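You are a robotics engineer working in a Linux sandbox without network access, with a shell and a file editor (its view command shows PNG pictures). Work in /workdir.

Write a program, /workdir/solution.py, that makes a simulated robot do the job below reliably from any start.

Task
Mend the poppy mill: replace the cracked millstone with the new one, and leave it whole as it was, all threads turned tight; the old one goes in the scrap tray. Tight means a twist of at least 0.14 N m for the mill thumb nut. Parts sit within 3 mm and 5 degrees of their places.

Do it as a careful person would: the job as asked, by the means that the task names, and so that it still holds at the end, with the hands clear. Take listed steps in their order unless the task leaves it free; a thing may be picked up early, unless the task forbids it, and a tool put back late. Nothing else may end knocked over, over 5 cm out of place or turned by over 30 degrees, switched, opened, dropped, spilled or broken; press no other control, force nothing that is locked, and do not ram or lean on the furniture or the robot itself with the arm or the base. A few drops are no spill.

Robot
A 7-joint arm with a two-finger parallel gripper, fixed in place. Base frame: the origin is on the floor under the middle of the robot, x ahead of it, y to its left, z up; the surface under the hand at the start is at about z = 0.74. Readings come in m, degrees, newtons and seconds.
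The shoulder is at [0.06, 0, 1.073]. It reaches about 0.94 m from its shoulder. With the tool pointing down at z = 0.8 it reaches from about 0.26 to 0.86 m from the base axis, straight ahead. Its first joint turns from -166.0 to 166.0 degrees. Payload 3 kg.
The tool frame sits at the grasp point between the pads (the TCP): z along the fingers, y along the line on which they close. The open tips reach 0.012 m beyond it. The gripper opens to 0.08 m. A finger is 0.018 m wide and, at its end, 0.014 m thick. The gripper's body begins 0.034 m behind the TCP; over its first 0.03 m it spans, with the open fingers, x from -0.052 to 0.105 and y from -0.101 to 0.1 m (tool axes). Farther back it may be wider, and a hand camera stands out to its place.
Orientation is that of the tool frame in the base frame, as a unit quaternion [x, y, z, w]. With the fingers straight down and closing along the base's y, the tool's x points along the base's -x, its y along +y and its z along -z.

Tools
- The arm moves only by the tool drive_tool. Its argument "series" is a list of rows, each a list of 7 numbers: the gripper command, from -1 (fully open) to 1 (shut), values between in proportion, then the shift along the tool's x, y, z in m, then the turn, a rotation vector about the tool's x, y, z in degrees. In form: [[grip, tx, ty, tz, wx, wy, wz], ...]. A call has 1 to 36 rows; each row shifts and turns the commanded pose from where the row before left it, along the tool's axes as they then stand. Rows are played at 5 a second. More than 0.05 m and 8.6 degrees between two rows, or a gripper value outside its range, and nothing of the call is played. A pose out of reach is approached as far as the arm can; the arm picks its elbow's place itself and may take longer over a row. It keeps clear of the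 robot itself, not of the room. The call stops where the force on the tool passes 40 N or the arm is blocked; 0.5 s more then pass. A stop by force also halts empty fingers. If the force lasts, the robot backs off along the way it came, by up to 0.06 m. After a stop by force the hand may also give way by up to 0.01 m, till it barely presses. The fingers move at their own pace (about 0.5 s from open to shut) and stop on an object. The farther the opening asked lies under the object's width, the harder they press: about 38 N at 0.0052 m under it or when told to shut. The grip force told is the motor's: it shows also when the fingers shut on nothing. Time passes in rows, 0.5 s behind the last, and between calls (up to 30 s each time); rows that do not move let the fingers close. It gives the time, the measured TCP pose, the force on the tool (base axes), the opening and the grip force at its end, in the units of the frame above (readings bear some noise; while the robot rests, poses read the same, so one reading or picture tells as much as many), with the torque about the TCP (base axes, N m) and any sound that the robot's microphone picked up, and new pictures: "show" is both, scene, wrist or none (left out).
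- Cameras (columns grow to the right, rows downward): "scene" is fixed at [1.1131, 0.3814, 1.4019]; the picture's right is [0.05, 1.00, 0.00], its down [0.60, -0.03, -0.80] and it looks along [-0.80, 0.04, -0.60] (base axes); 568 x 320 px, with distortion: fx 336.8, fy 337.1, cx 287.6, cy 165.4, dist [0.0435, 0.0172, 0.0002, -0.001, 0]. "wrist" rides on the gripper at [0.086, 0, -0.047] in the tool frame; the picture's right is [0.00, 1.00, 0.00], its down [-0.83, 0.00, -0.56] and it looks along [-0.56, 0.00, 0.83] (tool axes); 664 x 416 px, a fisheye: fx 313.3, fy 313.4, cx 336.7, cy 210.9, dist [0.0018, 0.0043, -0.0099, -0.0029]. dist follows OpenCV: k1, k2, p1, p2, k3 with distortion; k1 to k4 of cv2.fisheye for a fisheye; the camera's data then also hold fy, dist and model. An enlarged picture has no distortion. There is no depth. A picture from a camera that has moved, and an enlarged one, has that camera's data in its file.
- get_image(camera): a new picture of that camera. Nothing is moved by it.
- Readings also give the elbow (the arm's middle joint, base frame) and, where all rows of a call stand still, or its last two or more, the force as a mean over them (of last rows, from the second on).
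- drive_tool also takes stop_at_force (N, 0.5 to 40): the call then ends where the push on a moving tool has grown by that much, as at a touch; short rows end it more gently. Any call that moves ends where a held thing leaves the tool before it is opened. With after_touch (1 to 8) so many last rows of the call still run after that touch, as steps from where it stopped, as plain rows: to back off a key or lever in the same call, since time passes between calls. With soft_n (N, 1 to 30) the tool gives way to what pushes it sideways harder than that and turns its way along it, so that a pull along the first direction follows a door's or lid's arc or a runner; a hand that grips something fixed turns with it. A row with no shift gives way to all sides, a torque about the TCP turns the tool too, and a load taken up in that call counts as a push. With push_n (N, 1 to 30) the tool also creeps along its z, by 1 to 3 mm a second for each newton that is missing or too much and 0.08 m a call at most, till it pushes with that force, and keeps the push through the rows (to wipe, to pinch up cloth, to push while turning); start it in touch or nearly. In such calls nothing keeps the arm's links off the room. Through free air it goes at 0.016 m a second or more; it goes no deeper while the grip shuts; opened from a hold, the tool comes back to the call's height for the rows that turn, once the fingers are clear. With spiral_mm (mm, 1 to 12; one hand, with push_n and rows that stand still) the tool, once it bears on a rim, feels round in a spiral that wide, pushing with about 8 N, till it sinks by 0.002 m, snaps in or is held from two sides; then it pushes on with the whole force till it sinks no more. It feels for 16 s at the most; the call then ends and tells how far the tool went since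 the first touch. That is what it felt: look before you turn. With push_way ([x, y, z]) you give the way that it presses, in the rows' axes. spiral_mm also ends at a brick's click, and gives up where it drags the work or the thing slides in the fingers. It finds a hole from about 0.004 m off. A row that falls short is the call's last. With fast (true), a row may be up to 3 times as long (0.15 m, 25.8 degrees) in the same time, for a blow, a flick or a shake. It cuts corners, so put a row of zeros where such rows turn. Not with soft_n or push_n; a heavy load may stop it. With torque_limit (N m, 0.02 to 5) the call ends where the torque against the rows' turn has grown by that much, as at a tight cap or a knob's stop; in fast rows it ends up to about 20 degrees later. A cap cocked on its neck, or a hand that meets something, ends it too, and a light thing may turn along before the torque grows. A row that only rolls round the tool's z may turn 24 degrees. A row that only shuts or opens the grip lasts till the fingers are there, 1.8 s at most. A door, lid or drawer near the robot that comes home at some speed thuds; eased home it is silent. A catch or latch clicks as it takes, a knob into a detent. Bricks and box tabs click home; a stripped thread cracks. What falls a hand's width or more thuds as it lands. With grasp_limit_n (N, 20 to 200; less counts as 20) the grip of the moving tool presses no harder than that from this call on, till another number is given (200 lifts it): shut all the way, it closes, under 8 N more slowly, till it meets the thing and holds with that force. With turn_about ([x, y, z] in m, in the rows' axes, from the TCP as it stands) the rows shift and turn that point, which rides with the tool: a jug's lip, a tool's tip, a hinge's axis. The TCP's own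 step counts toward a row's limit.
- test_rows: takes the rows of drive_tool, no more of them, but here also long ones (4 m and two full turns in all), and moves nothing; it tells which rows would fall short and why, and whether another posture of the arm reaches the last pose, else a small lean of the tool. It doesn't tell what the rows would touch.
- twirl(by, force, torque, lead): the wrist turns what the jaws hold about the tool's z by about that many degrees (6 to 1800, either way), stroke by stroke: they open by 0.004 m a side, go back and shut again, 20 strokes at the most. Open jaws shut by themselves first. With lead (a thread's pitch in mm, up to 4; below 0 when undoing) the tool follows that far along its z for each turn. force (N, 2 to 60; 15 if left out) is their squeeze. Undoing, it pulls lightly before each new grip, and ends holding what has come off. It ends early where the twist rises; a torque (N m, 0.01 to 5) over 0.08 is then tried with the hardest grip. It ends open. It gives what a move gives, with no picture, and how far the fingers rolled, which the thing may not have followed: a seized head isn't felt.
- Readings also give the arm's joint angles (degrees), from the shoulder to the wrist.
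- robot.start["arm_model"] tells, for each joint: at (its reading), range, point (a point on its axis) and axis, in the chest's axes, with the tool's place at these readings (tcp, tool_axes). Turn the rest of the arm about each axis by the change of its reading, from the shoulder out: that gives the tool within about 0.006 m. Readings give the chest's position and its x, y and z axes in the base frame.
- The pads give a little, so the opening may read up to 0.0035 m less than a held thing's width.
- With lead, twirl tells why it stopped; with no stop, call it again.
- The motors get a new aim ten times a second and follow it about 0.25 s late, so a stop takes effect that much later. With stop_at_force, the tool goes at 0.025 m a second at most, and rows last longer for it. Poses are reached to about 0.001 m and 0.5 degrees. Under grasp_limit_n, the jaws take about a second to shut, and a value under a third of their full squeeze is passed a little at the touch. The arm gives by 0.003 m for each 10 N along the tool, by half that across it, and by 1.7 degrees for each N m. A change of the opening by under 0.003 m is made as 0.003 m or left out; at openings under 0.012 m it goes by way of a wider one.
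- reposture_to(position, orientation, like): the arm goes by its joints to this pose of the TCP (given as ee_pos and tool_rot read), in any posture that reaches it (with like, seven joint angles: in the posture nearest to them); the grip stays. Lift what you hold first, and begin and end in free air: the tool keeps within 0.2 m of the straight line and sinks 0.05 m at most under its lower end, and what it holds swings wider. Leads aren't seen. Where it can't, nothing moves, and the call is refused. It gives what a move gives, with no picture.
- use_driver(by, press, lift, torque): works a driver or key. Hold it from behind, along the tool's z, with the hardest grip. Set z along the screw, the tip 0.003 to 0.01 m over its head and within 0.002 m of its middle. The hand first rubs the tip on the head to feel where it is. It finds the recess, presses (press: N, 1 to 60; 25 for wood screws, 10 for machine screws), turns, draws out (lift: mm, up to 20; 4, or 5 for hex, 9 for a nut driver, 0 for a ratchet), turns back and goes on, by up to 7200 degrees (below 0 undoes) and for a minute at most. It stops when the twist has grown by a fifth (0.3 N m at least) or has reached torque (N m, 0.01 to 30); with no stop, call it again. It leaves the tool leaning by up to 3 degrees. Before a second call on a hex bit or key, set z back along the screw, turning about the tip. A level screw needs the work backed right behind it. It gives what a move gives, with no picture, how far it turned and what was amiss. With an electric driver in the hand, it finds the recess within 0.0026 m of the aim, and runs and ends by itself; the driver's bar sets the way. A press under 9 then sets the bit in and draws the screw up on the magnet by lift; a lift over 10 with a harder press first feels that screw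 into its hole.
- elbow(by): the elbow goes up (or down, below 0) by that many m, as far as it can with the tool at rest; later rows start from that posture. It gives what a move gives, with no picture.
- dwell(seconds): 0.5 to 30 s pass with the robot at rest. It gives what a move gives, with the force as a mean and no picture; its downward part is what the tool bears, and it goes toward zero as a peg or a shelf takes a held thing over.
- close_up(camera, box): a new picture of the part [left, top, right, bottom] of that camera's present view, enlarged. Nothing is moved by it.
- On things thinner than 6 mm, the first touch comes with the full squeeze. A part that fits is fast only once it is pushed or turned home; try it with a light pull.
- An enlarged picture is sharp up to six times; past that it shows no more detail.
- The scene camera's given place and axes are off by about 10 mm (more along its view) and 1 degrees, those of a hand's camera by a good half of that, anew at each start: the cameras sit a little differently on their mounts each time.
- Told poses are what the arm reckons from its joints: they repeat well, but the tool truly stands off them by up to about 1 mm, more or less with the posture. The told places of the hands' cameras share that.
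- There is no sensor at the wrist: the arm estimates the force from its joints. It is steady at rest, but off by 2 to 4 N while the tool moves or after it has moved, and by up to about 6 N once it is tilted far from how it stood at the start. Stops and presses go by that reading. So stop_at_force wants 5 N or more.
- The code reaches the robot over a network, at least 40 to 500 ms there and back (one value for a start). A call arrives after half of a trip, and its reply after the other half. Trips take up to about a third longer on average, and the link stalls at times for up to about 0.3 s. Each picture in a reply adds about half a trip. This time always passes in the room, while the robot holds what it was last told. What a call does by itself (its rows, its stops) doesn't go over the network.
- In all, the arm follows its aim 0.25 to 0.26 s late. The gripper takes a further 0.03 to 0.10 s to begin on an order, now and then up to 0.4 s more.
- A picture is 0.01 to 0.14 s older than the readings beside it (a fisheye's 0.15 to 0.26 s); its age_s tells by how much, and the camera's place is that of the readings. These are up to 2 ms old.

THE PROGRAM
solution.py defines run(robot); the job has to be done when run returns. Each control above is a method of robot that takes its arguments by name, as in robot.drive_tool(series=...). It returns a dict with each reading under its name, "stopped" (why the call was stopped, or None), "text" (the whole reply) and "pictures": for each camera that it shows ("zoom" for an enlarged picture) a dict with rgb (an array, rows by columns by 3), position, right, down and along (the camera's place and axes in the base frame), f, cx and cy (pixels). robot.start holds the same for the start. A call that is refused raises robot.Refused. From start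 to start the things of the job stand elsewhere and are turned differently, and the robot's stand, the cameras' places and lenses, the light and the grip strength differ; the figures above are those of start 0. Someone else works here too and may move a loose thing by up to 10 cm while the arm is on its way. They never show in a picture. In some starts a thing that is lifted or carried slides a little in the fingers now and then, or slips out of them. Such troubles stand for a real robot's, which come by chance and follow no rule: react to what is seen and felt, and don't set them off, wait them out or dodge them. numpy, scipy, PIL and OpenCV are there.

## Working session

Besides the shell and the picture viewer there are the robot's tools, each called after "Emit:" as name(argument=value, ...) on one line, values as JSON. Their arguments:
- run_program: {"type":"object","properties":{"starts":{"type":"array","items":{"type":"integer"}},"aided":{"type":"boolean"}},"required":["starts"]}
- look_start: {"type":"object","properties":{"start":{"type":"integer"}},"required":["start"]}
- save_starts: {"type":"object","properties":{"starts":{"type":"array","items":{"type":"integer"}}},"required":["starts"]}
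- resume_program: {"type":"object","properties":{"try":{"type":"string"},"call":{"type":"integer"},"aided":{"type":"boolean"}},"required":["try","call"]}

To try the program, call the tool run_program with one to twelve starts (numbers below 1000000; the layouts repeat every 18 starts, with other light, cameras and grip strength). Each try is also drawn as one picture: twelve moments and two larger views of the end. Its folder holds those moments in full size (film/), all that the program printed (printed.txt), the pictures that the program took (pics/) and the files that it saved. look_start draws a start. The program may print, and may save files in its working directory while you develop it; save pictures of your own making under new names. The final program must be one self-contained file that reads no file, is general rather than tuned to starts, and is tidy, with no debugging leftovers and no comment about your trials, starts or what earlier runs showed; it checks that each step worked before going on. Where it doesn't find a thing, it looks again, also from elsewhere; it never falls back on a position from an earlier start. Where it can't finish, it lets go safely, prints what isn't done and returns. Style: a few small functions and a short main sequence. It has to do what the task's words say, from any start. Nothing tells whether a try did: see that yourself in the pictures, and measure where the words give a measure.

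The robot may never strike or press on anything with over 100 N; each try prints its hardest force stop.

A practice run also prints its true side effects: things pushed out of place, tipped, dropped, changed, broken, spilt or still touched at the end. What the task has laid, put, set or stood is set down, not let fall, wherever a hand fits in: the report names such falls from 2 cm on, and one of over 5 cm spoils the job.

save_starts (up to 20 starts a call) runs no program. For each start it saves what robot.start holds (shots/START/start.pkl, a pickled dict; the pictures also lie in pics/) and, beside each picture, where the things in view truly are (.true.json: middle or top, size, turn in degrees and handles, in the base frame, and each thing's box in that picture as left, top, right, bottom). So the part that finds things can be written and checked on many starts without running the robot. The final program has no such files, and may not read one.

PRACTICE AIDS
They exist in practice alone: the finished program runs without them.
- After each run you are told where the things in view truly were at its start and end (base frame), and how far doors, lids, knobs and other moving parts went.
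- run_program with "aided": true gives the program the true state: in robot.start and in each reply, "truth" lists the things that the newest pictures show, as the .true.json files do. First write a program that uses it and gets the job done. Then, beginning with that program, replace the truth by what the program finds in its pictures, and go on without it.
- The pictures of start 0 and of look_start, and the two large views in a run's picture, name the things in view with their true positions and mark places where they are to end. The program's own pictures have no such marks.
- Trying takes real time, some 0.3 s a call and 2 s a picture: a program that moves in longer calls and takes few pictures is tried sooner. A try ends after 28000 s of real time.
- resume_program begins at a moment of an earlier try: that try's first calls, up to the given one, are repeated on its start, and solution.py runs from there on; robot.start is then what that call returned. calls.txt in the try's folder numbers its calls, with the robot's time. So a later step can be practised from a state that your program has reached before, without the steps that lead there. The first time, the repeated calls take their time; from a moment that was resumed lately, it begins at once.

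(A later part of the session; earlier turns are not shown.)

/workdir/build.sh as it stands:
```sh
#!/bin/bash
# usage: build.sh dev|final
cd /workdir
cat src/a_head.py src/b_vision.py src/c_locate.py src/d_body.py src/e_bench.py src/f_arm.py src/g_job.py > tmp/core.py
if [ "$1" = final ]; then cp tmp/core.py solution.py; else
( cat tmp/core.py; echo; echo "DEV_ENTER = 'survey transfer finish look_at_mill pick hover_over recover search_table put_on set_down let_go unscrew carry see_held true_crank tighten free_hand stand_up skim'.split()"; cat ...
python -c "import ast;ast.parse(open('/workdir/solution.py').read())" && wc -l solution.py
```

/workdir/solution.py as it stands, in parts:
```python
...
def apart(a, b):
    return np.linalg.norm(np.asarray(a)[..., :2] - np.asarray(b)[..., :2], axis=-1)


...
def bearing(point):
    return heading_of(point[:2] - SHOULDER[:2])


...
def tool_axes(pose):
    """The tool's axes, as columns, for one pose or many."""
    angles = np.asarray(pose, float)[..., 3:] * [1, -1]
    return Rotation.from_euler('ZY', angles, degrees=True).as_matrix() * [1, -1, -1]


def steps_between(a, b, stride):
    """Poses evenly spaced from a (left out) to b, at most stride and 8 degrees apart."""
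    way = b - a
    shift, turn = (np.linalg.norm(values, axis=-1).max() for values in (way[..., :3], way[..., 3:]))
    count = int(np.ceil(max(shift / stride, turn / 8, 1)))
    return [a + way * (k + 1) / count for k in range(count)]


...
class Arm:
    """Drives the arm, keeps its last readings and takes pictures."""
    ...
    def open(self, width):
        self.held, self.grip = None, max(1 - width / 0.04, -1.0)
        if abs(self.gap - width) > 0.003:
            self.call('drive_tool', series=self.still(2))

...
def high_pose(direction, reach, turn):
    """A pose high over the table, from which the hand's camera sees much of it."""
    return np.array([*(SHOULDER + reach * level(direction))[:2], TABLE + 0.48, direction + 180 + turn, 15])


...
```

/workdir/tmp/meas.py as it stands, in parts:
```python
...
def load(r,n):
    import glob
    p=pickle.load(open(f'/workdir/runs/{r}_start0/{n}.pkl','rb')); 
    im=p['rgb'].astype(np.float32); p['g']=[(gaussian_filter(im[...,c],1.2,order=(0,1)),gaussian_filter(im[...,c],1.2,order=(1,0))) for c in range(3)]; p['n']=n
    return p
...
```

Emit:
run_program(starts=[50,51,52,53,54,55,56,57,58,59,60,61], aided=false)

```text
start 50: the program ran to its end; ended at 1098 s after 360 calls; force stops 0; side effects: none; picture: runs/031_start50/film.png
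truly, at the start (base frame, m): poppy mill middle [0.374, 0.557, 0.82], turned -12.0 degrees; new millstone middle [0.059, 0.469, 0.765], turned 23.0 degrees; brass seed cup middle [0.374, 0.557, 0.853], turned -12.0 degrees; mill crank middle [0.406, 0.562, 0.889], turned 8.0 degrees; mill thumb nut middle [0.374, 0.557, 0.893], turned -12.0 degrees; cracked millstone middle [0.374, 0.557, 0.815], turned -12.0 degrees; scrap top [0.635, 0.472, 0.744], turned -27.0 degrees; scrap tray middle [0.635, 0.472, 0.751], turned -27.0 degrees
truly, at the end (base frame, m): poppy mill middle [0.374, 0.557, 0.82], turned -11.0 degrees; new millstone middle [0.373, 0.558, 0.815], turned 96.0 degrees; brass seed cup middle [0.373, 0.557, 0.853], turned 49.0 degrees; mill crank middle [0.406, 0.561, 0.889], turned 8.0 degrees; mill thumb nut middle [0.374, 0.557, 0.893], turned -37.0 degrees; cracked millstone middle [0.643, 0.469, 0.765], turned 49.0 degrees; scrap top [0.635, 0.472, 0.744], turned -27.0 degrees
truly, parts that move: sliding patio door slides from 0 (shut) to 950 (open) mm: 950 at the start, 950 to 950 on the way, 950 at the end
Trouble: the seed cup slipped out of the fingers.
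The mill is mended.

start 51: the program ran to its end; ended at 1001 s after 303 calls; force stops 0; side effects: none; picture: runs/031_start51/film.png
truly, at the start (base frame, m): poppy mill middle [0.387, 0.553, 0.82], turned 18.0 degrees; new millstone middle [0.115, 0.549, 0.765], turned -16.0 degrees; brass seed cup middle [0.387, 0.553, 0.853], turned 18.0 degrees; mill crank middle [0.413, 0.573, 0.889], turned 38.0 degrees; mill thumb nut middle [0.387, 0.553, 0.893], turned 18.0 degrees; cracked millstone middle [0.387, 0.553, 0.815], turned 18.0 degrees; scrap top [0.6, 0.449, 0.744], turned -13.0 degrees; scrap tray middle [0.6, 0.449, 0.751], turned -13.0 degrees; small wooden tray middle [0.115, 0.549, 0.746], turned -16.0 degrees
truly, at the end (base frame, m): poppy mill middle [0.387, 0.553, 0.82], turned 18.0 degrees; new millstone middle [0.388, 0.553, 0.815], turned 5.0 degrees; brass seed cup middle [0.387, 0.552, 0.853], turned 19.0 degrees; mill crank middle [0.413, 0.572, 0.889], turned 38.0 degrees; mill thumb nut middle [0.387, 0.553, 0.893], turned 158.0 degrees; cracked millstone middle [0.604, 0.45, 0.765], turned 78.0 degrees; scrap top [0.6, 0.449, 0.744], turned -13.0 degrees
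Trouble: the crank does not point as it did.
The mill is mended.

start 52: the program ran to its end; ended at 10 s after 7 calls; force stops 0; side effects: none; picture: runs/031_start52/film.png
truly, at the start (base frame, m): poppy mill middle [0.229, 0.606, 0.82], turned -23.0 degrees; new millstone middle [0.02, 0.655, 0.765], turned 3.0 degrees; brass seed cup middle [0.229, 0.606, 0.853], turned -23.0 degrees; mill crank middle [0.261, 0.604, 0.889], turned -3.0 degrees; mill thumb nut middle [0.229, 0.606, 0.893], turned -23.0 degrees; cracked millstone middle [0.229, 0.606, 0.815], turned -23.0 degrees; scrap top [0.517, 0.589, 0.744], turned 26.0 degrees
truly, at the end (base frame, m): poppy mill middle [0.229, 0.606, 0.82], turned -23.0 degrees; new millstone middle [0.02, 0.655, 0.765], turned 3.0 degrees; brass seed cup middle [0.229, 0.606, 0.853], turned -23.0 degrees; mill crank middle [0.261, 0.604, 0.889], turned -3.0 degrees; mill thumb nut middle [0.229, 0.606, 0.893], turned -23.0 degrees; cracked millstone middle [0.229, 0.606, 0.815], turned -23.0 degrees; scrap top [0.517, 0.589, 0.744], turned 26.0 degrees
Trouble: the arm did not get there (out of reach).
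Trouble: the arm did not get there (out of reach).
Trouble: the arm did not get there (out of reach).
Trouble: the arm did not get there (out of reach).
Trouble: the arm did not get there (out of reach).
Trouble: the arm did not get there (out of reach).
Not done: look the table over; take off the thumb nut; take off the crank; take off the seed cup; put the cracked millstone in the scrap tray; put on the new millstone; put on the seed cup; put on the crank; screw on the thumb nut; tighten the thumb nut.

start 53: the program ran to its end; ended at 895 s after 291 calls; force stops 0; side effects: none; picture: runs/031_start53/film.png
truly, at the start (base frame, m): poppy mill middle [0.339, 0.522, 0.82], turned -1.0 degrees; new millstone middle [0.023, 0.6, 0.765], turned 12.0 degrees; brass seed cup middle [0.339, 0.522, 0.853], turned -1.0 degrees; mill crank middle [0.37, 0.532, 0.889], turned 19.0 degrees; mill thumb nut middle [0.339, 0.522, 0.893], turned -1.0 degrees; cracked millstone middle [0.339, 0.522, 0.815], turned -1.0 degrees; scrap top [0.598, 0.496, 0.744], turned 32.0 degrees; scrap tray middle [0.598, 0.496, 0.751], turned 32.0 degrees
truly, at the end (base frame, m): poppy mill middle [0.339, 0.522, 0.82], turned -1.0 degrees; new millstone middle [0.339, 0.521, 0.815], turned 112.0 degrees; brass seed cup middle [0.34, 0.521, 0.853], turned -102.0 degrees; mill crank middle [0.369, 0.532, 0.889], turned 18.0 degrees; mill thumb nut middle [0.339, 0.522, 0.893], turned -84.0 degrees; cracked millstone middle [0.604, 0.497, 0.765], turned -100.0 degrees; scrap top [0.598, 0.496, 0.744], turned 32.0 degrees
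The mill is mended.

start 54: the program ran to its end; ended at 1030 s after 332 calls; force stops 0; side effects: none; picture: runs/031_start54/film.png
truly, at the start (base frame, m): poppy mill middle [0.259, 0.457, 0.82], turned -45.0 degrees; new millstone middle [0.033, 0.386, 0.765], turned 5.0 degrees; brass seed cup middle [0.259, 0.457, 0.853], turned -45.0 degrees; mill crank middle [0.289, 0.443, 0.889], turned -25.0 degrees; mill thumb nut middle [0.259, 0.457, 0.893], turned -45.0 degrees; cracked millstone middle [0.259, 0.457, 0.815], turned -45.0 degrees; scrap top [0.617, 0.476, 0.744], turned -15.0 degrees
truly, at the end (base frame, m): poppy mill middle [0.259, 0.457, 0.82], turned -45.0 degrees; new millstone middle [0.259, 0.457, 0.815], turned 85.0 degrees; brass seed cup middle [0.259, 0.457, 0.853], turned -45.0 degrees; mill crank middle [0.288, 0.443, 0.889], turned -25.0 degrees; mill thumb nut middle [0.259, 0.457, 0.893], turned 152.0 degrees; cracked millstone middle [0.62, 0.478, 0.765], turned 173.0 degrees; scrap top [0.617, 0.476, 0.744], turned -15.0 degrees
Trouble: the crank does not point as it did.
The mill is mended.

start 55: the program ran to its end; ended at 915 s after 285 calls; force stops 0; side effects: none; picture: runs/031_start55/film.png
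truly, at the start (base frame, m): poppy mill middle [0.363, 0.504, 0.82], turned -22.0 degrees; new millstone middle [0.049, 0.629, 0.765], turned 4.0 degrees; brass seed cup middle [0.363, 0.504, 0.853], turned -22.0 degrees; mill crank middle [0.396, 0.503, 0.889], turned -2.0 degrees; mill thumb nut middle [0.363, 0.504, 0.893], turned -22.0 degrees; cracked millstone middle [0.363, 0.504, 0.815], turned -22.0 degrees; scrap top [0.616, 0.45, 0.744], turned 27.0 degrees
truly, at the end (base frame, m): poppy mill middle [0.363, 0.504, 0.82], turned -22.0 degrees; new millstone middle [0.363, 0.505, 0.815], turned -55.0 degrees; brass seed cup middle [0.363, 0.505, 0.853], turned -1.0 degrees; mill crank middle [0.395, 0.503, 0.889], turned -2.0 degrees; mill thumb nut middle [0.363, 0.504, 0.893], turned 173.0 degrees; cracked millstone middle [0.62, 0.453, 0.765], turned -121.0 degrees; scrap top [0.616, 0.45, 0.744], turned 27.0 degrees
truly, parts that move: sliding patio door slides from 0 (shut) to 950 (open) mm: 950 at the start, 950 to 950 on the way, 950 at the end
The mill is mended.

start 56: the program ran to its end; ended at 930 s after 292 calls; force stops 0; side effects: none; picture: runs/031_start56/film.png
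truly, at the start (base frame, m): poppy mill middle [0.282, 0.51, 0.82], turned 9.0 degrees; new millstone middle [0.055, 0.568, 0.765], turned 4.0 degrees; brass seed cup middle [0.282, 0.51, 0.853], turned 9.0 degrees; mill crank middle [0.31, 0.525, 0.889], turned 29.0 degrees; mill thumb nut middle [0.282, 0.51, 0.893], turned 9.0 degrees; cracked millstone middle [0.282, 0.51, 0.815], turned 9.0 degrees; scrap top [0.651, 0.554, 0.744], turned -14.0 degrees
truly, at the end (base frame, m): poppy mill middle [0.282, 0.51, 0.82], turned 9.0 degrees; new millstone middle [0.282, 0.51, 0.815], turned 4.0 degrees; brass seed cup middle [0.282, 0.51, 0.853], turned -31.0 degrees; mill crank middle [0.31, 0.525, 0.889], turned 29.0 degrees; mill thumb nut middle [0.282, 0.51, 0.893], turned -10.0 degrees; cracked millstone middle [0.659, 0.553, 0.765], turned 50.0 degrees; scrap top [0.651, 0.554, 0.744], turned -14.0 degrees
The mill is mended.

start 57: the program ran to its end; ended at 862 s after 296 calls; force stops 0; side effects: none; picture: runs/031_start57/film.png
truly, at the start (base frame, m): poppy mill middle [0.601, 0.2, 0.82], turned -41.0 degrees; new millstone middle [0.361, 0.413, 0.765], turned -10.0 degrees; brass seed cup middle [0.601, 0.2, 0.853], turned -41.0 degrees; mill crank middle [0.631, 0.188, 0.889], turned -21.0 degrees; mill thumb nut middle [0.601, 0.2, 0.893], turned -41.0 degrees; cracked millstone middle [0.601, 0.2, 0.815], turned -41.0 degrees; scrap top [0.778, -0.013, 0.744], turned -43.0 degrees
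truly, at the end (base frame, m): poppy mill middle [0.601, 0.2, 0.82], turned -41.0 degrees; new millstone middle [0.601, 0.2, 0.815], turned -49.0 degrees; brass seed cup middle [0.601, 0.2, 0.853], turned -21.0 degrees; mill crank middle [0.631, 0.189, 0.889], turned -21.0 degrees; mill thumb nut middle [0.601, 0.2, 0.893], turned -25.0 degrees; cracked millstone middle [0.782, -0.016, 0.765], turned -142.0 degrees; scrap top [0.778, -0.013, 0.744], turned -43.0 degrees
truly, parts that move: sliding patio door slides from 0 (shut) to 950 (open) mm: 950 at the start, 950 to 950 on the way, 950 at the end
The mill is mended.

start 58: the program ran to its end; ended at 911 s after 279 calls; force stops 0; side effects: none; picture: runs/031_start58/film.png
truly, at the start (base frame, m): poppy mill middle [0.627, 0.19, 0.82], turned -106.0 degrees; new millstone middle [0.399, 0.433, 0.765], turned -13.0 degrees; brass seed cup middle [0.627, 0.19, 0.853], turned -106.0 degrees; mill crank middle [0.63, 0.157, 0.889], turned -86.0 degrees; mill thumb nut middle [0.627, 0.19, 0.893], turned -106.0 degrees; cracked millstone middle [0.627, 0.19, 0.815], turned -106.0 degrees; scrap top [0.865, 0.04, 0.744], turned -45.0 degrees; small wooden tray middle [0.399, 0.433, 0.746], turned -13.0 degrees
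truly, at the end (base frame, m): poppy mill middle [0.627, 0.19, 0.82], turned -106.0 degrees; new millstone middle [0.627, 0.189, 0.815], turned 67.0 degrees; brass seed cup middle [0.627, 0.19, 0.853], turned -107.0 degrees; mill crank middle [0.629, 0.157, 0.889], turned -87.0 degrees; mill thumb nut middle [0.627, 0.19, 0.893], turned 82.0 degrees; cracked millstone middle [0.872, 0.037, 0.765], turned 173.0 degrees; scrap top [0.865, 0.04, 0.744], turned -45.0 degrees
The mill is mended.

start 59: the program ran to its end; ended at 967 s after 329 calls; force stops 0; side effects: none; picture: runs/031_start59/film.png
truly, at the start (base frame, m): poppy mill middle [0.432, 0.513, 0.82], turned -12.0 degrees; new millstone middle [0.253, 0.738, 0.765], turned -21.0 degrees; brass seed cup middle [0.432, 0.513, 0.853], turned -12.0 degrees; mill crank middle [0.464, 0.517, 0.889], turned 8.0 degrees; mill thumb nut middle [0.432, 0.513, 0.893], turned -12.0 degrees; cracked millstone middle [0.432, 0.513, 0.815], turned -12.0 degrees; scrap top [0.667, 0.204, 0.744], turned -42.0 degrees
truly, at the end (base frame, m): poppy mill middle [0.432, 0.513, 0.82], turned -12.0 degrees; new millstone middle [0.432, 0.513, 0.815], turned -60.0 degrees; brass seed cup middle [0.432, 0.513, 0.853], turned -76.0 degrees; mill crank middle [0.464, 0.517, 0.889], turned 8.0 degrees; mill thumb nut middle [0.432, 0.513, 0.893], turned 88.0 degrees; cracked millstone middle [0.668, 0.2, 0.765], turned -29.0 degrees; scrap top [0.667, 0.204, 0.744], turned -42.0 degrees
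truly, parts that move: sliding patio door slides from 0 (shut) to 950 (open) mm: 950 at the start, 950 to 950 on the way, 950 at the end
Trouble: the seed cup slipped out of the fingers.
The mill is mended.

start 60: the program ran to its end; ended at 938 s after 288 calls; force stops 0; side effects: none; picture: runs/031_start60/film.png
truly, at the start (base frame, m): poppy mill middle [0.206, 0.507, 0.82], turned 10.0 degrees; new millstone middle [-0.015, 0.537, 0.765], turned 19.0 degrees; brass seed cup middle [0.206, 0.507, 0.853], turned 10.0 degrees; mill crank middle [0.234, 0.523, 0.889], turned 30.0 degrees; mill thumb nut middle [0.206, 0.507, 0.893], turned 10.0 degrees; cracked millstone middle [0.206, 0.507, 0.815], turned 10.0 degrees; scrap top [0.494, 0.502, 0.744], turned -21.0 degrees; scrap tray middle [0.494, 0.502, 0.751], turned -21.0 degrees
truly, at the end (base frame, m): poppy mill middle [0.206, 0.507, 0.82], turned 10.0 degrees; new millstone middle [0.206, 0.507, 0.815], turned 59.0 degrees; brass seed cup middle [0.207, 0.507, 0.853], turned -49.0 degrees; mill crank middle [0.234, 0.523, 0.889], turned 30.0 degrees; mill thumb nut middle [0.206, 0.507, 0.893], turned 78.0 degrees; cracked millstone middle [0.499, 0.504, 0.765], turned 30.0 degrees; scrap top [0.494, 0.502, 0.744], turned -21.0 degrees
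truly, parts that move: sliding patio door slides from 0 (shut) to 950 (open) mm: 950 at the start, 950 to 950 on the way, 950 at the end
The mill is mended.

start 61: the program ran to its end; ended at 919 s after 295 calls; force stops 0; side effects: none; picture: runs/031_start61/film.png
truly, at the start (base frame, m): poppy mill middle [0.637, 0.268, 0.82], turned -45.0 degrees; new millstone middle [0.484, 0.548, 0.765], turned -81.0 degrees; brass seed cup middle [0.637, 0.268, 0.853], turned -45.0 degrees; mill crank middle [0.666, 0.254, 0.889], turned -25.0 degrees; mill thumb nut middle [0.637, 0.268, 0.893], turned -45.0 degrees; cracked millstone middle [0.637, 0.268, 0.815], turned -45.0 degrees; scrap top [0.83, 0.095, 0.744], turned -55.0 degrees
truly, at the end (base frame, m): poppy mill middle [0.637, 0.268, 0.82], turned -45.0 degrees; new millstone middle [0.637, 0.268, 0.815], turned -161.0 degrees; brass seed cup middle [0.637, 0.268, 0.853], turned -166.0 degrees; mill crank middle [0.666, 0.254, 0.889], turned -25.0 degrees; mill thumb nut middle [0.637, 0.268, 0.893], turned 169.0 degrees; cracked millstone middle [0.834, 0.092, 0.765], turned 36.0 degrees; scrap top [0.83, 0.095, 0.744], turned -55.0 degrees
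truly, parts that move: sliding patio door slides from 0 (shut) to 950 (open) mm: 950 at the start, 950 to 950 on the way, 950 at the end
The mill is mended.
```

```bash
cd /workdir && ls runs/031_start52 runs/031_start52/* | head -40 && cat runs/031_start52/calls.txt && cat runs/031_start52/printed.txt
```

```text
runs/031_start52/calls.txt
runs/031_start52/film.png
runs/031_start52/printed.txt
runs/031_start52/solution.py

runs/031_start52:
calls.txt
film
film.png
pics
printed.txt
solution.py

runs/031_start52/film:
00_0s.png
01_0s.png
02_0s.png
03_6s.png
04_6s.png
05_6s.png
06_6s.png
07_6s.png
08_6s.png
09_10s.png
10_10s.png
11_10s.png

runs/031_start52/pics:
000_scene.json
000_scene.png
000_wrist.json
000_wrist.png
1 2.4 s drive_tool
2 4.9 s drive_tool
3 5.6 s drive_tool
4 6.4 s drive_tool
5 7.1 s drive_tool
6 8.5 s drive_tool
7 9.6 s drive_tool
Trouble: the arm did not get there (out of reach).
Trouble: the arm did not get there (out of reach).
Trouble: the arm did not get there (out of reach).
Trouble: the arm did not get there (out of reach).
Trouble: the arm did not get there (out of reach).
Trouble: the arm did not get there (out of reach).
Not done: look the table over; take off the thumb nut; take off the crank; take off the seed cup; put the cracked millstone in the scrap tray; put on the new millstone; put on the seed cup; put on the crank; screw on the thumb nut; tighten the thumb nut.
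```

View /workdir/runs/031_start52/film.png

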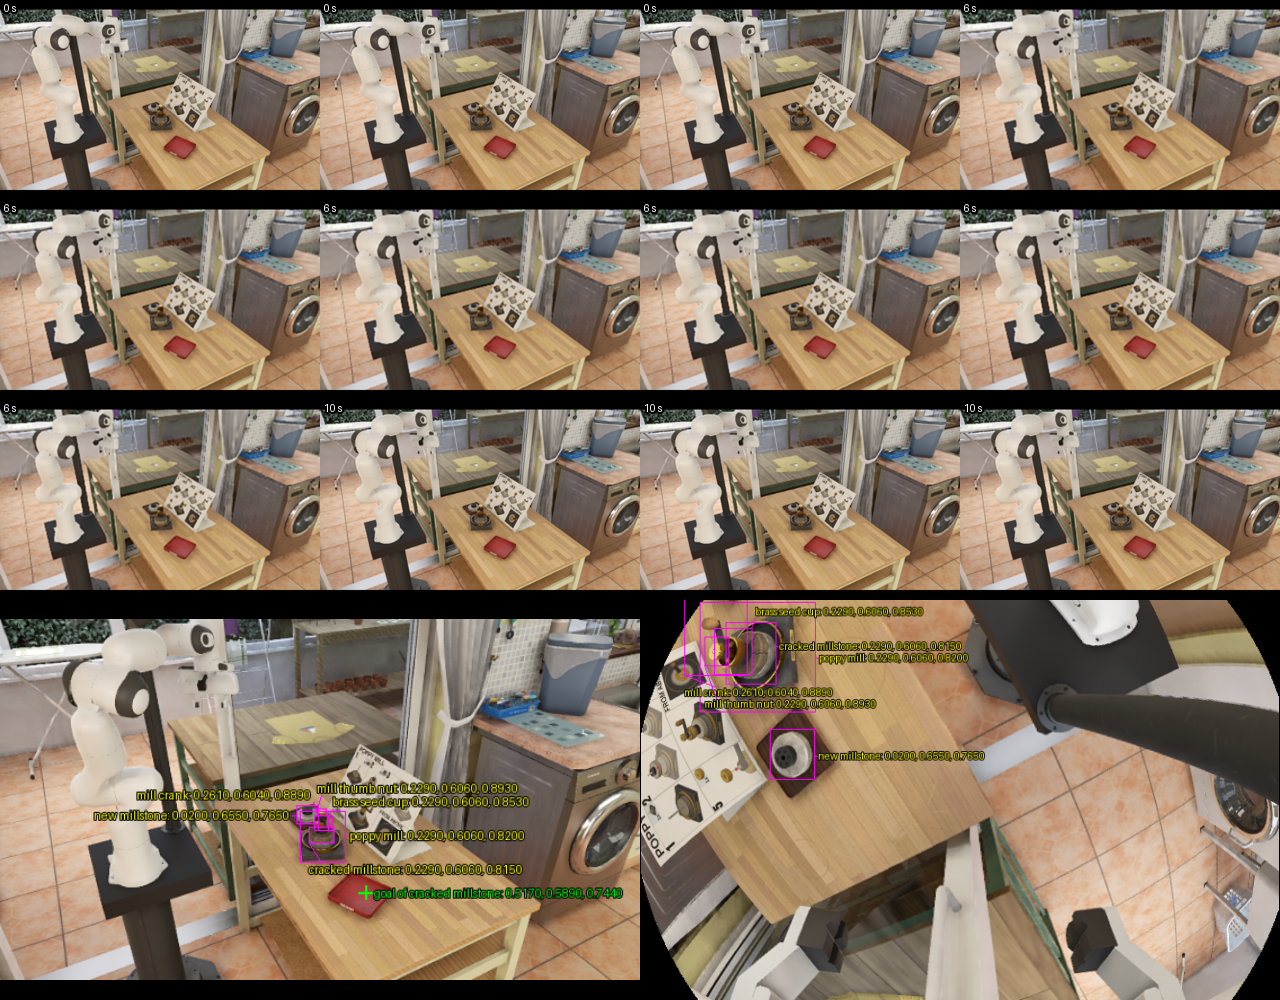

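Emit:
save_starts(starts=[52])

```text
shots/52: start.pkl, pics/000_scene.true.json, pics/000_wrist.true.json
```

```bash
cd /workdir && python - <<'EOF'
import pickle,glob,os,numpy as np,sys
sys.path.insert(0,'.')
import solution as S
for d in sorted(glob.glob('shots/*'),key=lambda p:int(os.path.basename(p))):
    s=pickle.load(open(d+'/start.pkl','rb'))
    print(os.path.basename(d),s['ee_pos'],s['tool_rot'],s['joint angles'],'bearing %.0f'%S.bearing(np.array(s['ee_pos'])),'r %.2f'%S.apart(s['ee_pos'],S.SHOULDER),s['chest position'],np.round(s['pictures']['scene']['position'],2))
s=pickle.load(open('shots/52/start.pkl','rb'))
print(s['text']); print(s.keys())
EOF
```

```text
0 [0.1838, 0.4856, 1.1157] [-0.001, 1.0, 0.0, 0.0] [75.3, -9.7, 0.4, 123.0, 0.1, 66.8, 75.6] bearing 76 r 0.50 [-0.0, -0.0, 1.0731] [1.11 0.38 1.4 ]
1 [0.1795, 0.3513, 1.0823] [0.0, 1.0, -0.001, 0.0] [70.9, -32.1, 0.3, 148.2, 0.2, 63.9, 71.0] bearing 71 r 0.37 [-0.0, 0.0001, 1.073] [ 1.12 -0.28  1.55]
2 [0.3728, 0.2899, 1.113] [0.0, 1.0, 0.0, 0.0] [41.7, -22.9, 1.0, 136.2, 0.4, 66.7, 42.5] bearing 43 r 0.43 [-0.0, 0.0002, 1.0727] [ 1.19 -0.49  1.92]
3 [0.3125, 0.3625, 1.1142] [0.0, 1.0, 0.0, 0.0] [57.3, -20.1, -2.0, 133.6, -0.8, 66.6, 55.8] bearing 55 r 0.44 [0.0002, -0.0001, 1.0731] [ 0.59 -0.76  1.76]
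4 [0.3731, 0.3099, 1.0584] [0.0, 1.0, 0.0, 0.0] [44.7, -17.6, 0.0, 139.6, 0.1, 58.0, 44.6] bearing 45 r 0.44 [-0.0002, 0.0001, 1.073] [ 0.92 -0.45  1.51]
5 [0.4095, 0.0575, 1.091] [0.0, 1.0, 0.0, 0.0] [9.1, -35.9, 0.2, 149.7, 0.1, 66.2, 9.2] bearing 9 r 0.35 [-0.0, 0.0001, 1.073] [-0.19  0.77  1.5 ]
6 [-0.05, 0.4545, 1.1429] [0.0, 1.0, 0.0, 0.0] [63.7, -20.5, 35.4, 125.4, 12.3, 71.9, 93.4] bearing 104 r 0.47 [0.0, -0.0001, 1.0731] [0.64 0.15 1.62]
7 [0.458, 0.0456, 1.06] [0.0, 1.0, -0.001, 0.0] [5.5, -25.1, 1.0, 146.1, 0.4, 58.9, 6.1] bearing 7 r 0.40 [0.0, -0.0003, 1.0731] [ 0.74 -0.46  1.42]
8 [0.3849, 0.2952, 1.0689] [-0.001, 1.0, 0.0, 0.0] [41.7, -18.5, 0.5, 138.8, 0.2, 59.7, 42.0] bearing 42 r 0.44 [0.0, -0.0001, 1.0731] [1.02 0.17 1.91]
9 [0.2078, 0.4913, 1.0882] [-0.001, 1.0, 0.0, 0.0] [72.1, -6.6, 1.1, 123.7, 0.1, 62.9, 73.1] bearing 73 r 0.51 [-0.0001, 0.0, 1.0731] [ 0.37 -0.22  1.56]
10 [0.33, -0.1865, 1.1629] [0.0, 1.0, 0.0, 0.0] [-14.9, -44.2, -14.8, 143.2, -10.4, 80.3, -23.9] bearing -35 r 0.33 [-0.0001, 0.0002, 1.0731] [ 1.01 -0.62  1.51]
11 [0.462, 0.3029, 1.1403] [0.0, 1.0, 0.0, 0.0] [36.7, -10.1, 0.3, 119.7, 0.1, 70.4, 36.9] bearing 37 r 0.50 [0.0001, 0.0001, 1.073] [ 0.74 -0.08  1.48]
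12 [0.1334, 0.4754, 1.0824] [0.0, 1.0, 0.0, 0.0] [77.1, -11.9, 4.0, 130.2, 0.9, 61.6, 80.5] bearing 81 r 0.48 [0.0, -0.0, 1.073] [0.85 0.33 1.61]
13 [0.4689, 0.2872, 1.1214] [0.0, 1.0, 0.0, 0.0] [35.0, -10.2, 0.1, 122.6, 0.0, 67.6, 35.1] bearing 35 r 0.50 [0.0002, -0.0001, 1.073] [0.98 0.2  1.48]
14 [0.393, 0.338, 1.066] [0.0, 1.0, 0.0, 0.0] [45.3, -12.1, 0.1, 133.0, 0.0, 59.1, 45.4] bearing 45 r 0.47 [0.0001, -0.0, 1.0729] [-0.28  0.2   1.47]
15 [0.2672, 0.4923, 1.1441] [0.0, 1.0, 0.001, 0.0] [66.4, -4.9, 0.8, 113.4, 0.1, 71.4, 67.2] bearing 67 r 0.53 [0.0001, -0.0, 1.0729] [ 1.07 -0.41  2.04]
16 [0.0642, 0.5444, 1.1368] [0.001, 1.0, 0.0, 0.0] [82.4, -2.8, 7.0, 112.1, 0.3, 70.8, 89.4] bearing 90 r 0.54 [0.0001, -0.0, 1.0729] [1.15 0.2  1.72]
17 [-0.0777, 0.4787, 1.1055] [0.0, 1.0, 0.0, 0.0] [52.1, -15.9, 50.0, 124.3, 13.2, 66.6, 95.8] bearing 106 r 0.50 [0.0, -0.0001, 1.073] [ 1.39 -0.44  1.75]
52 [-0.1789, 0.4505, 1.1518] [0.0, 1.0, 0.0, 0.0] [123.2, -9.2, -4.9, 117.0, -0.8, 72.1, 118.6] bearing 118 r 0.51 [0.0, 0.0, 1.073] [ 1.51 -0.08  1.78]
clock: 0.0
ee_pos: [-0.1789, 0.4505, 1.1518]
tool_rot: [0.0, 1.0, 0.0, 0.0]
wrist_force: [0.0, 0.0, 0.0]
wrist_torque: [0.0, 0.0, 0.0]
finger_gap: 0.0801
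finger_force: 0.0
joint angles: [123.2, -9.2, -4.9, 117.0, -0.8, 72.1, 118.6]
elbow: [0.049, 0.029, 1.3979]
chest position: [0.0, 0.0, 1.073]
chest axes: [[1.0, 0.0, 0.0], [0.0, 1.0, 0.0], [0.0, 0.0, 1.0]]
dict_keys(['stopped', 'text', 'clock', 'ee_pos', 'tool_rot', 'wrist_force', 'wrist_torque', 'finger_gap', 'finger_force', 'joint angles', 'elbow', 'chest position', 'chest axes', 'pictures', 'arm_model'])
```

View /workdir/runs/031_start52/pics/000_wrist.png

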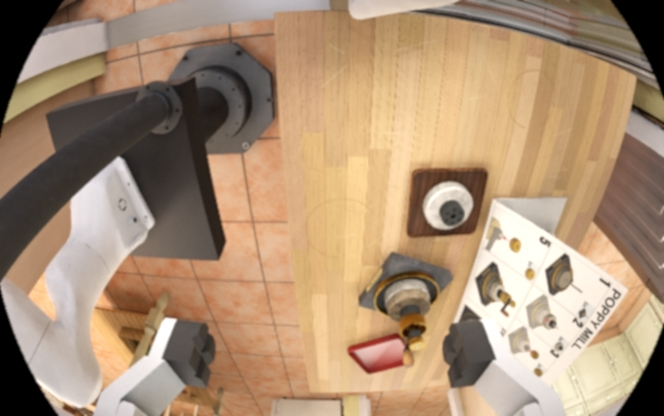

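View /workdir/runs/031_start52/pics/000_scene.png

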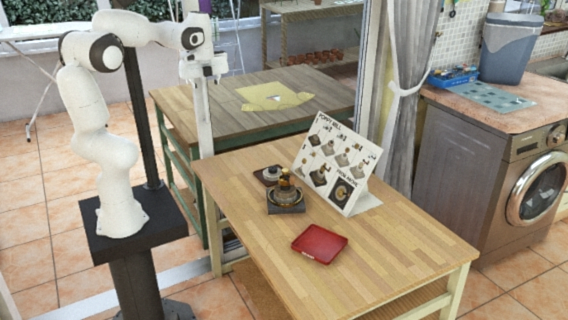

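```bash
cd /workdir && cp solution.py tmp/final_031.py && cat > tmp/x6.py <<'EOF'

def run(robot):
    arm = Arm(robot)
    def rows_to(goal):
        poses, rows, place, axes = steps_between(arm.pose, goal, 0.04), [], arm.pose[:3], arm.tool
        for pose in poses:
            turn = Rotation.from_matrix(axes.T @ tool_axes(pose)).as_rotvec(degrees=True)
            rows.append([-1, *(axes.T @ (pose[:3] - place)).tolist(), *turn.tolist()])
            place, axes = pose[:3], tool_axes(pose)
        return rows[:36]
    def goal_of(pose):
        here = arm.pose
        turns = np.round((here[3] - bearing(here) - 225) / 360) - np.round((pose[3] - bearing(pose) - 225) / 360)
        return pose + [0, 0, 0, 360 * turns, 0]
    print('pose', arm.pose.round(3))
    for b, r in ((118, .4), (110, .4), (105, .4), (100, .4), (90, .4), (118, .5), (105, .35), (100, .3)):
        g = goal_of(high_pose(b, r, 0))
        print(b, r, g.round(2), robot.test_rows(series=rows_to(g))['text'][:330].replace('\n', ' | '))
    r = robot.drive_tool(series=rows_to(goal_of(high_pose(118, .4, 0))))
    print(r['text'])
EOF
./build.sh final && cat tmp/x6.py >> solution.py
```

```text
1339 solution.py
```

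Emit:
run_program(starts=[52], aided=true)

```text
start 52: the program ran to its end; ended at 3 s after 9 calls; force stops 0; side effects: none; picture: runs/033_start52/film.png
truly, at the start (base frame, m): poppy mill middle [0.229, 0.606, 0.82], turned -23.0 degrees; new millstone middle [0.02, 0.655, 0.765], turned 3.0 degrees; brass seed cup middle [0.229, 0.606, 0.853], turned -23.0 degrees; mill crank middle [0.261, 0.604, 0.889], turned -3.0 degrees; mill thumb nut middle [0.229, 0.606, 0.893], turned -23.0 degrees; cracked millstone middle [0.229, 0.606, 0.815], turned -23.0 degrees; scrap top [0.517, 0.589, 0.744], turned 26.0 degrees
truly, at the end (base frame, m): poppy mill middle [0.229, 0.606, 0.82], turned -23.0 degrees; new millstone middle [0.02, 0.655, 0.765], turned 3.0 degrees; brass seed cup middle [0.229, 0.606, 0.853], turned -23.0 degrees; mill crank middle [0.261, 0.604, 0.889], turned -3.0 degrees; mill thumb nut middle [0.229, 0.606, 0.893], turned -23.0 degrees; cracked millstone middle [0.229, 0.606, 0.815], turned -23.0 degrees; scrap top [0.517, 0.589, 0.744], turned 26.0 degrees
pose [-1.790e-01  4.500e-01  1.152e+00 -1.800e+02  0.000e+00]
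118 0.4 [ -0.13   0.35   1.22 -62.    15.  ] would fall short: row 9, 14, 15 (row 9: the arm would meet the robot's body; short by 0.007 m and 6.0 degrees; another posture of the arm reaches the last pose)
110 0.4 [ -0.08   0.38   1.22 -70.    15.  ] every row is in reach
105 0.4 [-4.00e-02  3.90e-01  1.22e+00 -7.50e+01  1.50e+01] every row is in reach
100 0.4 [-1.00e-02  3.90e-01  1.22e+00 -8.00e+01  1.50e+01] every row is in reach
90 0.4 [ 6.00e-02  4.00e-01  1.22e+00 -9.00e+01  1.50e+01] every row is in reach
118 0.5 [ -0.17   0.44   1.22 -62.    15.  ] would fall short: row 9, 13, 14, 15 (row 9: the arm would meet the robot's body; short by 0.002 m and 4.0 degrees; another posture of the arm reaches the last pose)
105 0.35 [-3.00e-02  3.40e-01  1.22e+00 -7.50e+01  1.50e+01] every row is in reach
100 0.3 [ 1.00e-02  3.00e-01  1.22e+00 -8.00e+01  1.50e+01] every row is in reach
clock: 2.8
ee_pos: [-0.1508, 0.3969, 1.1895]
tool_rot: [-0.531, 0.844, -0.038, -0.063]
wrist_force: [0.9, -1.3, 0.4]
wrist_torque: [0.05, 0.13, 0.17]
finger_gap: 0.0801
finger_force: 0.0
joint angles: [128.6, -17.3, -11.7, 118.6, 3.3, 83.2, 52.6]
elbow: [0.084, -0.0029, 1.3988]
out of reach, approached as far as the arm can: row 9 (row 9: the arm would meet the robot's body; short by 0.007 m and 6.0 degrees)
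joints allow a turn about the tool's z of: [0.0, -270.0]
chest position: [0.0, 0.0, 1.073]
chest axes: [[1.0, 0.0, 0.0], [0.0, 1.0, 0.0], [0.0, 0.0, 1.0]]
```

Emit:
save_starts(starts=[1000,1001,1002,1003,1004,1005,1006,1007,1008,1009,1010,1011,1012,1013,1014,1015,1016,1017,1018,1019])

```text
shots/1000: start.pkl, pics/000_scene.true.json, pics/000_wrist.true.json
shots/1001: start.pkl, pics/000_scene.true.json, pics/000_wrist.true.json
shots/1002: start.pkl, pics/000_scene.true.json, pics/000_wrist.true.json
shots/1003: start.pkl, pics/000_scene.true.json, pics/000_wrist.true.json
shots/1004: start.pkl, pics/000_scene.true.json, pics/000_wrist.true.json
shots/1005: start.pkl, pics/000_scene.true.json, pics/000_wrist.true.json
shots/1006: start.pkl, pics/000_scene.true.json, pics/000_wrist.true.json
shots/1007: start.pkl, pics/000_scene.true.json, pics/000_wrist.true.json
shots/1008: start.pkl, pics/000_scene.true.json, pics/000_wrist.true.json
shots/1009: start.pkl, pics/000_scene.true.json, pics/000_wrist.true.json
shots/1010: start.pkl, pics/000_scene.true.json, pics/000_wrist.true.json
shots/1011: start.pkl, pics/000_scene.true.json, pics/000_wrist.true.json
shots/1012: start.pkl, pics/000_scene.true.json, pics/000_wrist.true.json
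shots/1013: start.pkl, pics/000_scene.true.json, pics/000_wrist.true.json
shots/1014: start.pkl, pics/000_scene.true.json, pics/000_wrist.true.json
shots/1015: start.pkl, pics/000_scene.true.json, pics/000_wrist.true.json
shots/1016: start.pkl, pics/000_scene.true.json, pics/000_wrist.true.json
shots/1017: start.pkl, pics/000_scene.true.json, pics/000_wrist.true.json
shots/1018: start.pkl, pics/000_scene.true.json, pics/000_wrist.true.json
shots/1019: start.pkl, pics/000_scene.true.json, pics/000_wrist.true.json
```

Emit:
save_starts(starts=[1020,1021,1022,1023,1024,1025,1026,1027,1028,1029,1030,1031,1032,1033,1034,1035,1036,1037,1038,1039])

```text
shots/1020: start.pkl, pics/000_scene.true.json, pics/000_wrist.true.json
shots/1021: start.pkl, pics/000_scene.true.json, pics/000_wrist.true.json
shots/1022: start.pkl, pics/000_scene.true.json, pics/000_wrist.true.json
shots/1023: start.pkl, pics/000_scene.true.json, pics/000_wrist.true.json
shots/1024: start.pkl, pics/000_scene.true.json, pics/000_wrist.true.json
shots/1025: start.pkl, pics/000_scene.true.json, pics/000_wrist.true.json
shots/1026: start.pkl, pics/000_scene.true.json, pics/000_wrist.true.json
shots/1027: start.pkl, pics/000_scene.true.json, pics/000_wrist.true.json
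shots/1028: start.pkl, pics/000_scene.true.json, pics/000_wrist.true.json
shots/1029: start.pkl, pics/000_scene.true.json, pics/000_wrist.true.json
shots/1030: start.pkl, pics/000_scene.true.json, pics/000_wrist.true.json
shots/1031: start.pkl, pics/000_scene.true.json, pics/000_wrist.true.json
shots/1032: start.pkl, pics/000_scene.true.json, pics/000_wrist.true.json
shots/1033: start.pkl, pics/000_scene.true.json, pics/000_wrist.true.json
shots/1034: start.pkl, pics/000_scene.true.json, pics/000_wrist.true.json
shots/1035: start.pkl, pics/000_scene.true.json, pics/000_wrist.true.json
shots/1036: start.pkl, pics/000_scene.true.json, pics/000_wrist.true.json
shots/1037: start.pkl, pics/000_scene.true.json, pics/000_wrist.true.json
shots/1038: start.pkl, pics/000_scene.true.json, pics/000_wrist.true.json
shots/1039: start.pkl, pics/000_scene.true.json, pics/000_wrist.true.json
```

Emit:
save_starts(starts=[1040,1041,1042,1043,1044,1045,1046,1047,1048,1049,1050,1051,1052,1053,1054,1055,1056,1057,1058,1059])

```text
shots/1040: start.pkl, pics/000_scene.true.json, pics/000_wrist.true.json
shots/1041: start.pkl, pics/000_scene.true.json, pics/000_wrist.true.json
shots/1042: start.pkl, pics/000_scene.true.json, pics/000_wrist.true.json
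shots/1043: start.pkl, pics/000_scene.true.json, pics/000_wrist.true.json
shots/1044: start.pkl, pics/000_scene.true.json, pics/000_wrist.true.json
shots/1045: start.pkl, pics/000_scene.true.json, pics/000_wrist.true.json
shots/1046: start.pkl, pics/000_scene.true.json, pics/000_wrist.true.json
shots/1047: start.pkl, pics/000_scene.true.json, pics/000_wrist.true.json
shots/1048: start.pkl, pics/000_scene.true.json, pics/000_wrist.true.json
shots/1049: start.pkl, pics/000_scene.true.json, pics/000_wrist.true.json
shots/1050: start.pkl, pics/000_scene.true.json, pics/000_wrist.true.json
shots/1051: start.pkl, pics/000_scene.true.json, pics/000_wrist.true.json
shots/1052: start.pkl, pics/000_scene.true.json, pics/000_wrist.true.json
shots/1053: start.pkl, pics/000_scene.true.json, pics/000_wrist.true.json
shots/1054: start.pkl, pics/000_scene.true.json, pics/000_wrist.true.json
shots/1055: start.pkl, pics/000_scene.true.json, pics/000_wrist.true.json
shots/1056: start.pkl, pics/000_scene.true.json, pics/000_wrist.true.json
shots/1057: start.pkl, pics/000_scene.true.json, pics/000_wrist.true.json
shots/1058: start.pkl, pics/000_scene.true.json, pics/000_wrist.true.json
shots/1059: start.pkl, pics/000_scene.true.json, pics/000_wrist.true.json
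```

```bash
cd /workdir && ./build.sh final >/dev/null && python - <<'EOF'
import pickle,glob,os,json,numpy as np,sys
sys.path.insert(0,'.')
import solution as S
rows=[]
for d in sorted(glob.glob('shots/*'),key=lambda p:int(os.path.basename(p))):
    k=int(os.path.basename(d))
    s=pickle.load(open(d+'/start.pkl','rb'))
    T={}
    inw=set()
    for cam in ('scene','wrist'):
        t=json.load(open(f'{d}/pics/000_{cam}.true.json'))
        t=t if isinstance(t,list) else t.get('things',t)
        for x in t:
            T[x['name']]=np.array(x.get('middle',x.get('top')))
            if cam=='wrist': inw.add(x['name'])
    def br(n):
        return '%4.0f/%.2f'%(S.bearing(T[n]),S.apart(T[n],S.SHOULDER)) if n in T else '    -    '
    p=np.array(s['ee_pos'])
    rows.append((k%18,k,'hand %4.0f/%.2f z%.2f q%s mill %s stone %s scrap %s %s'%(S.bearing(p),S.apart(p,S.SHOULDER),p[2],np.round(s['joint angles'])[[0,2,6]].astype(int).tolist(),br('poppy mill'),br('new millstone'),br('scrap'),'' if 'poppy mill' in inw else 'NOT IN WRIST')))
for r in sorted(rows): print(*r)
EOF
```

```text
Traceback (most recent call last):
  File "<stdin>", line 19, in <module>
  File "<stdin>", line 17, in br
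  File "/workdir/solution.py", line 80, in bearing
    return heading_of(point[:2] - SHOULDER[:2])
                      ~~~~~^^^^
IndexError: too many indices for array: array is 0-dimensional, but 1 were indexed
```

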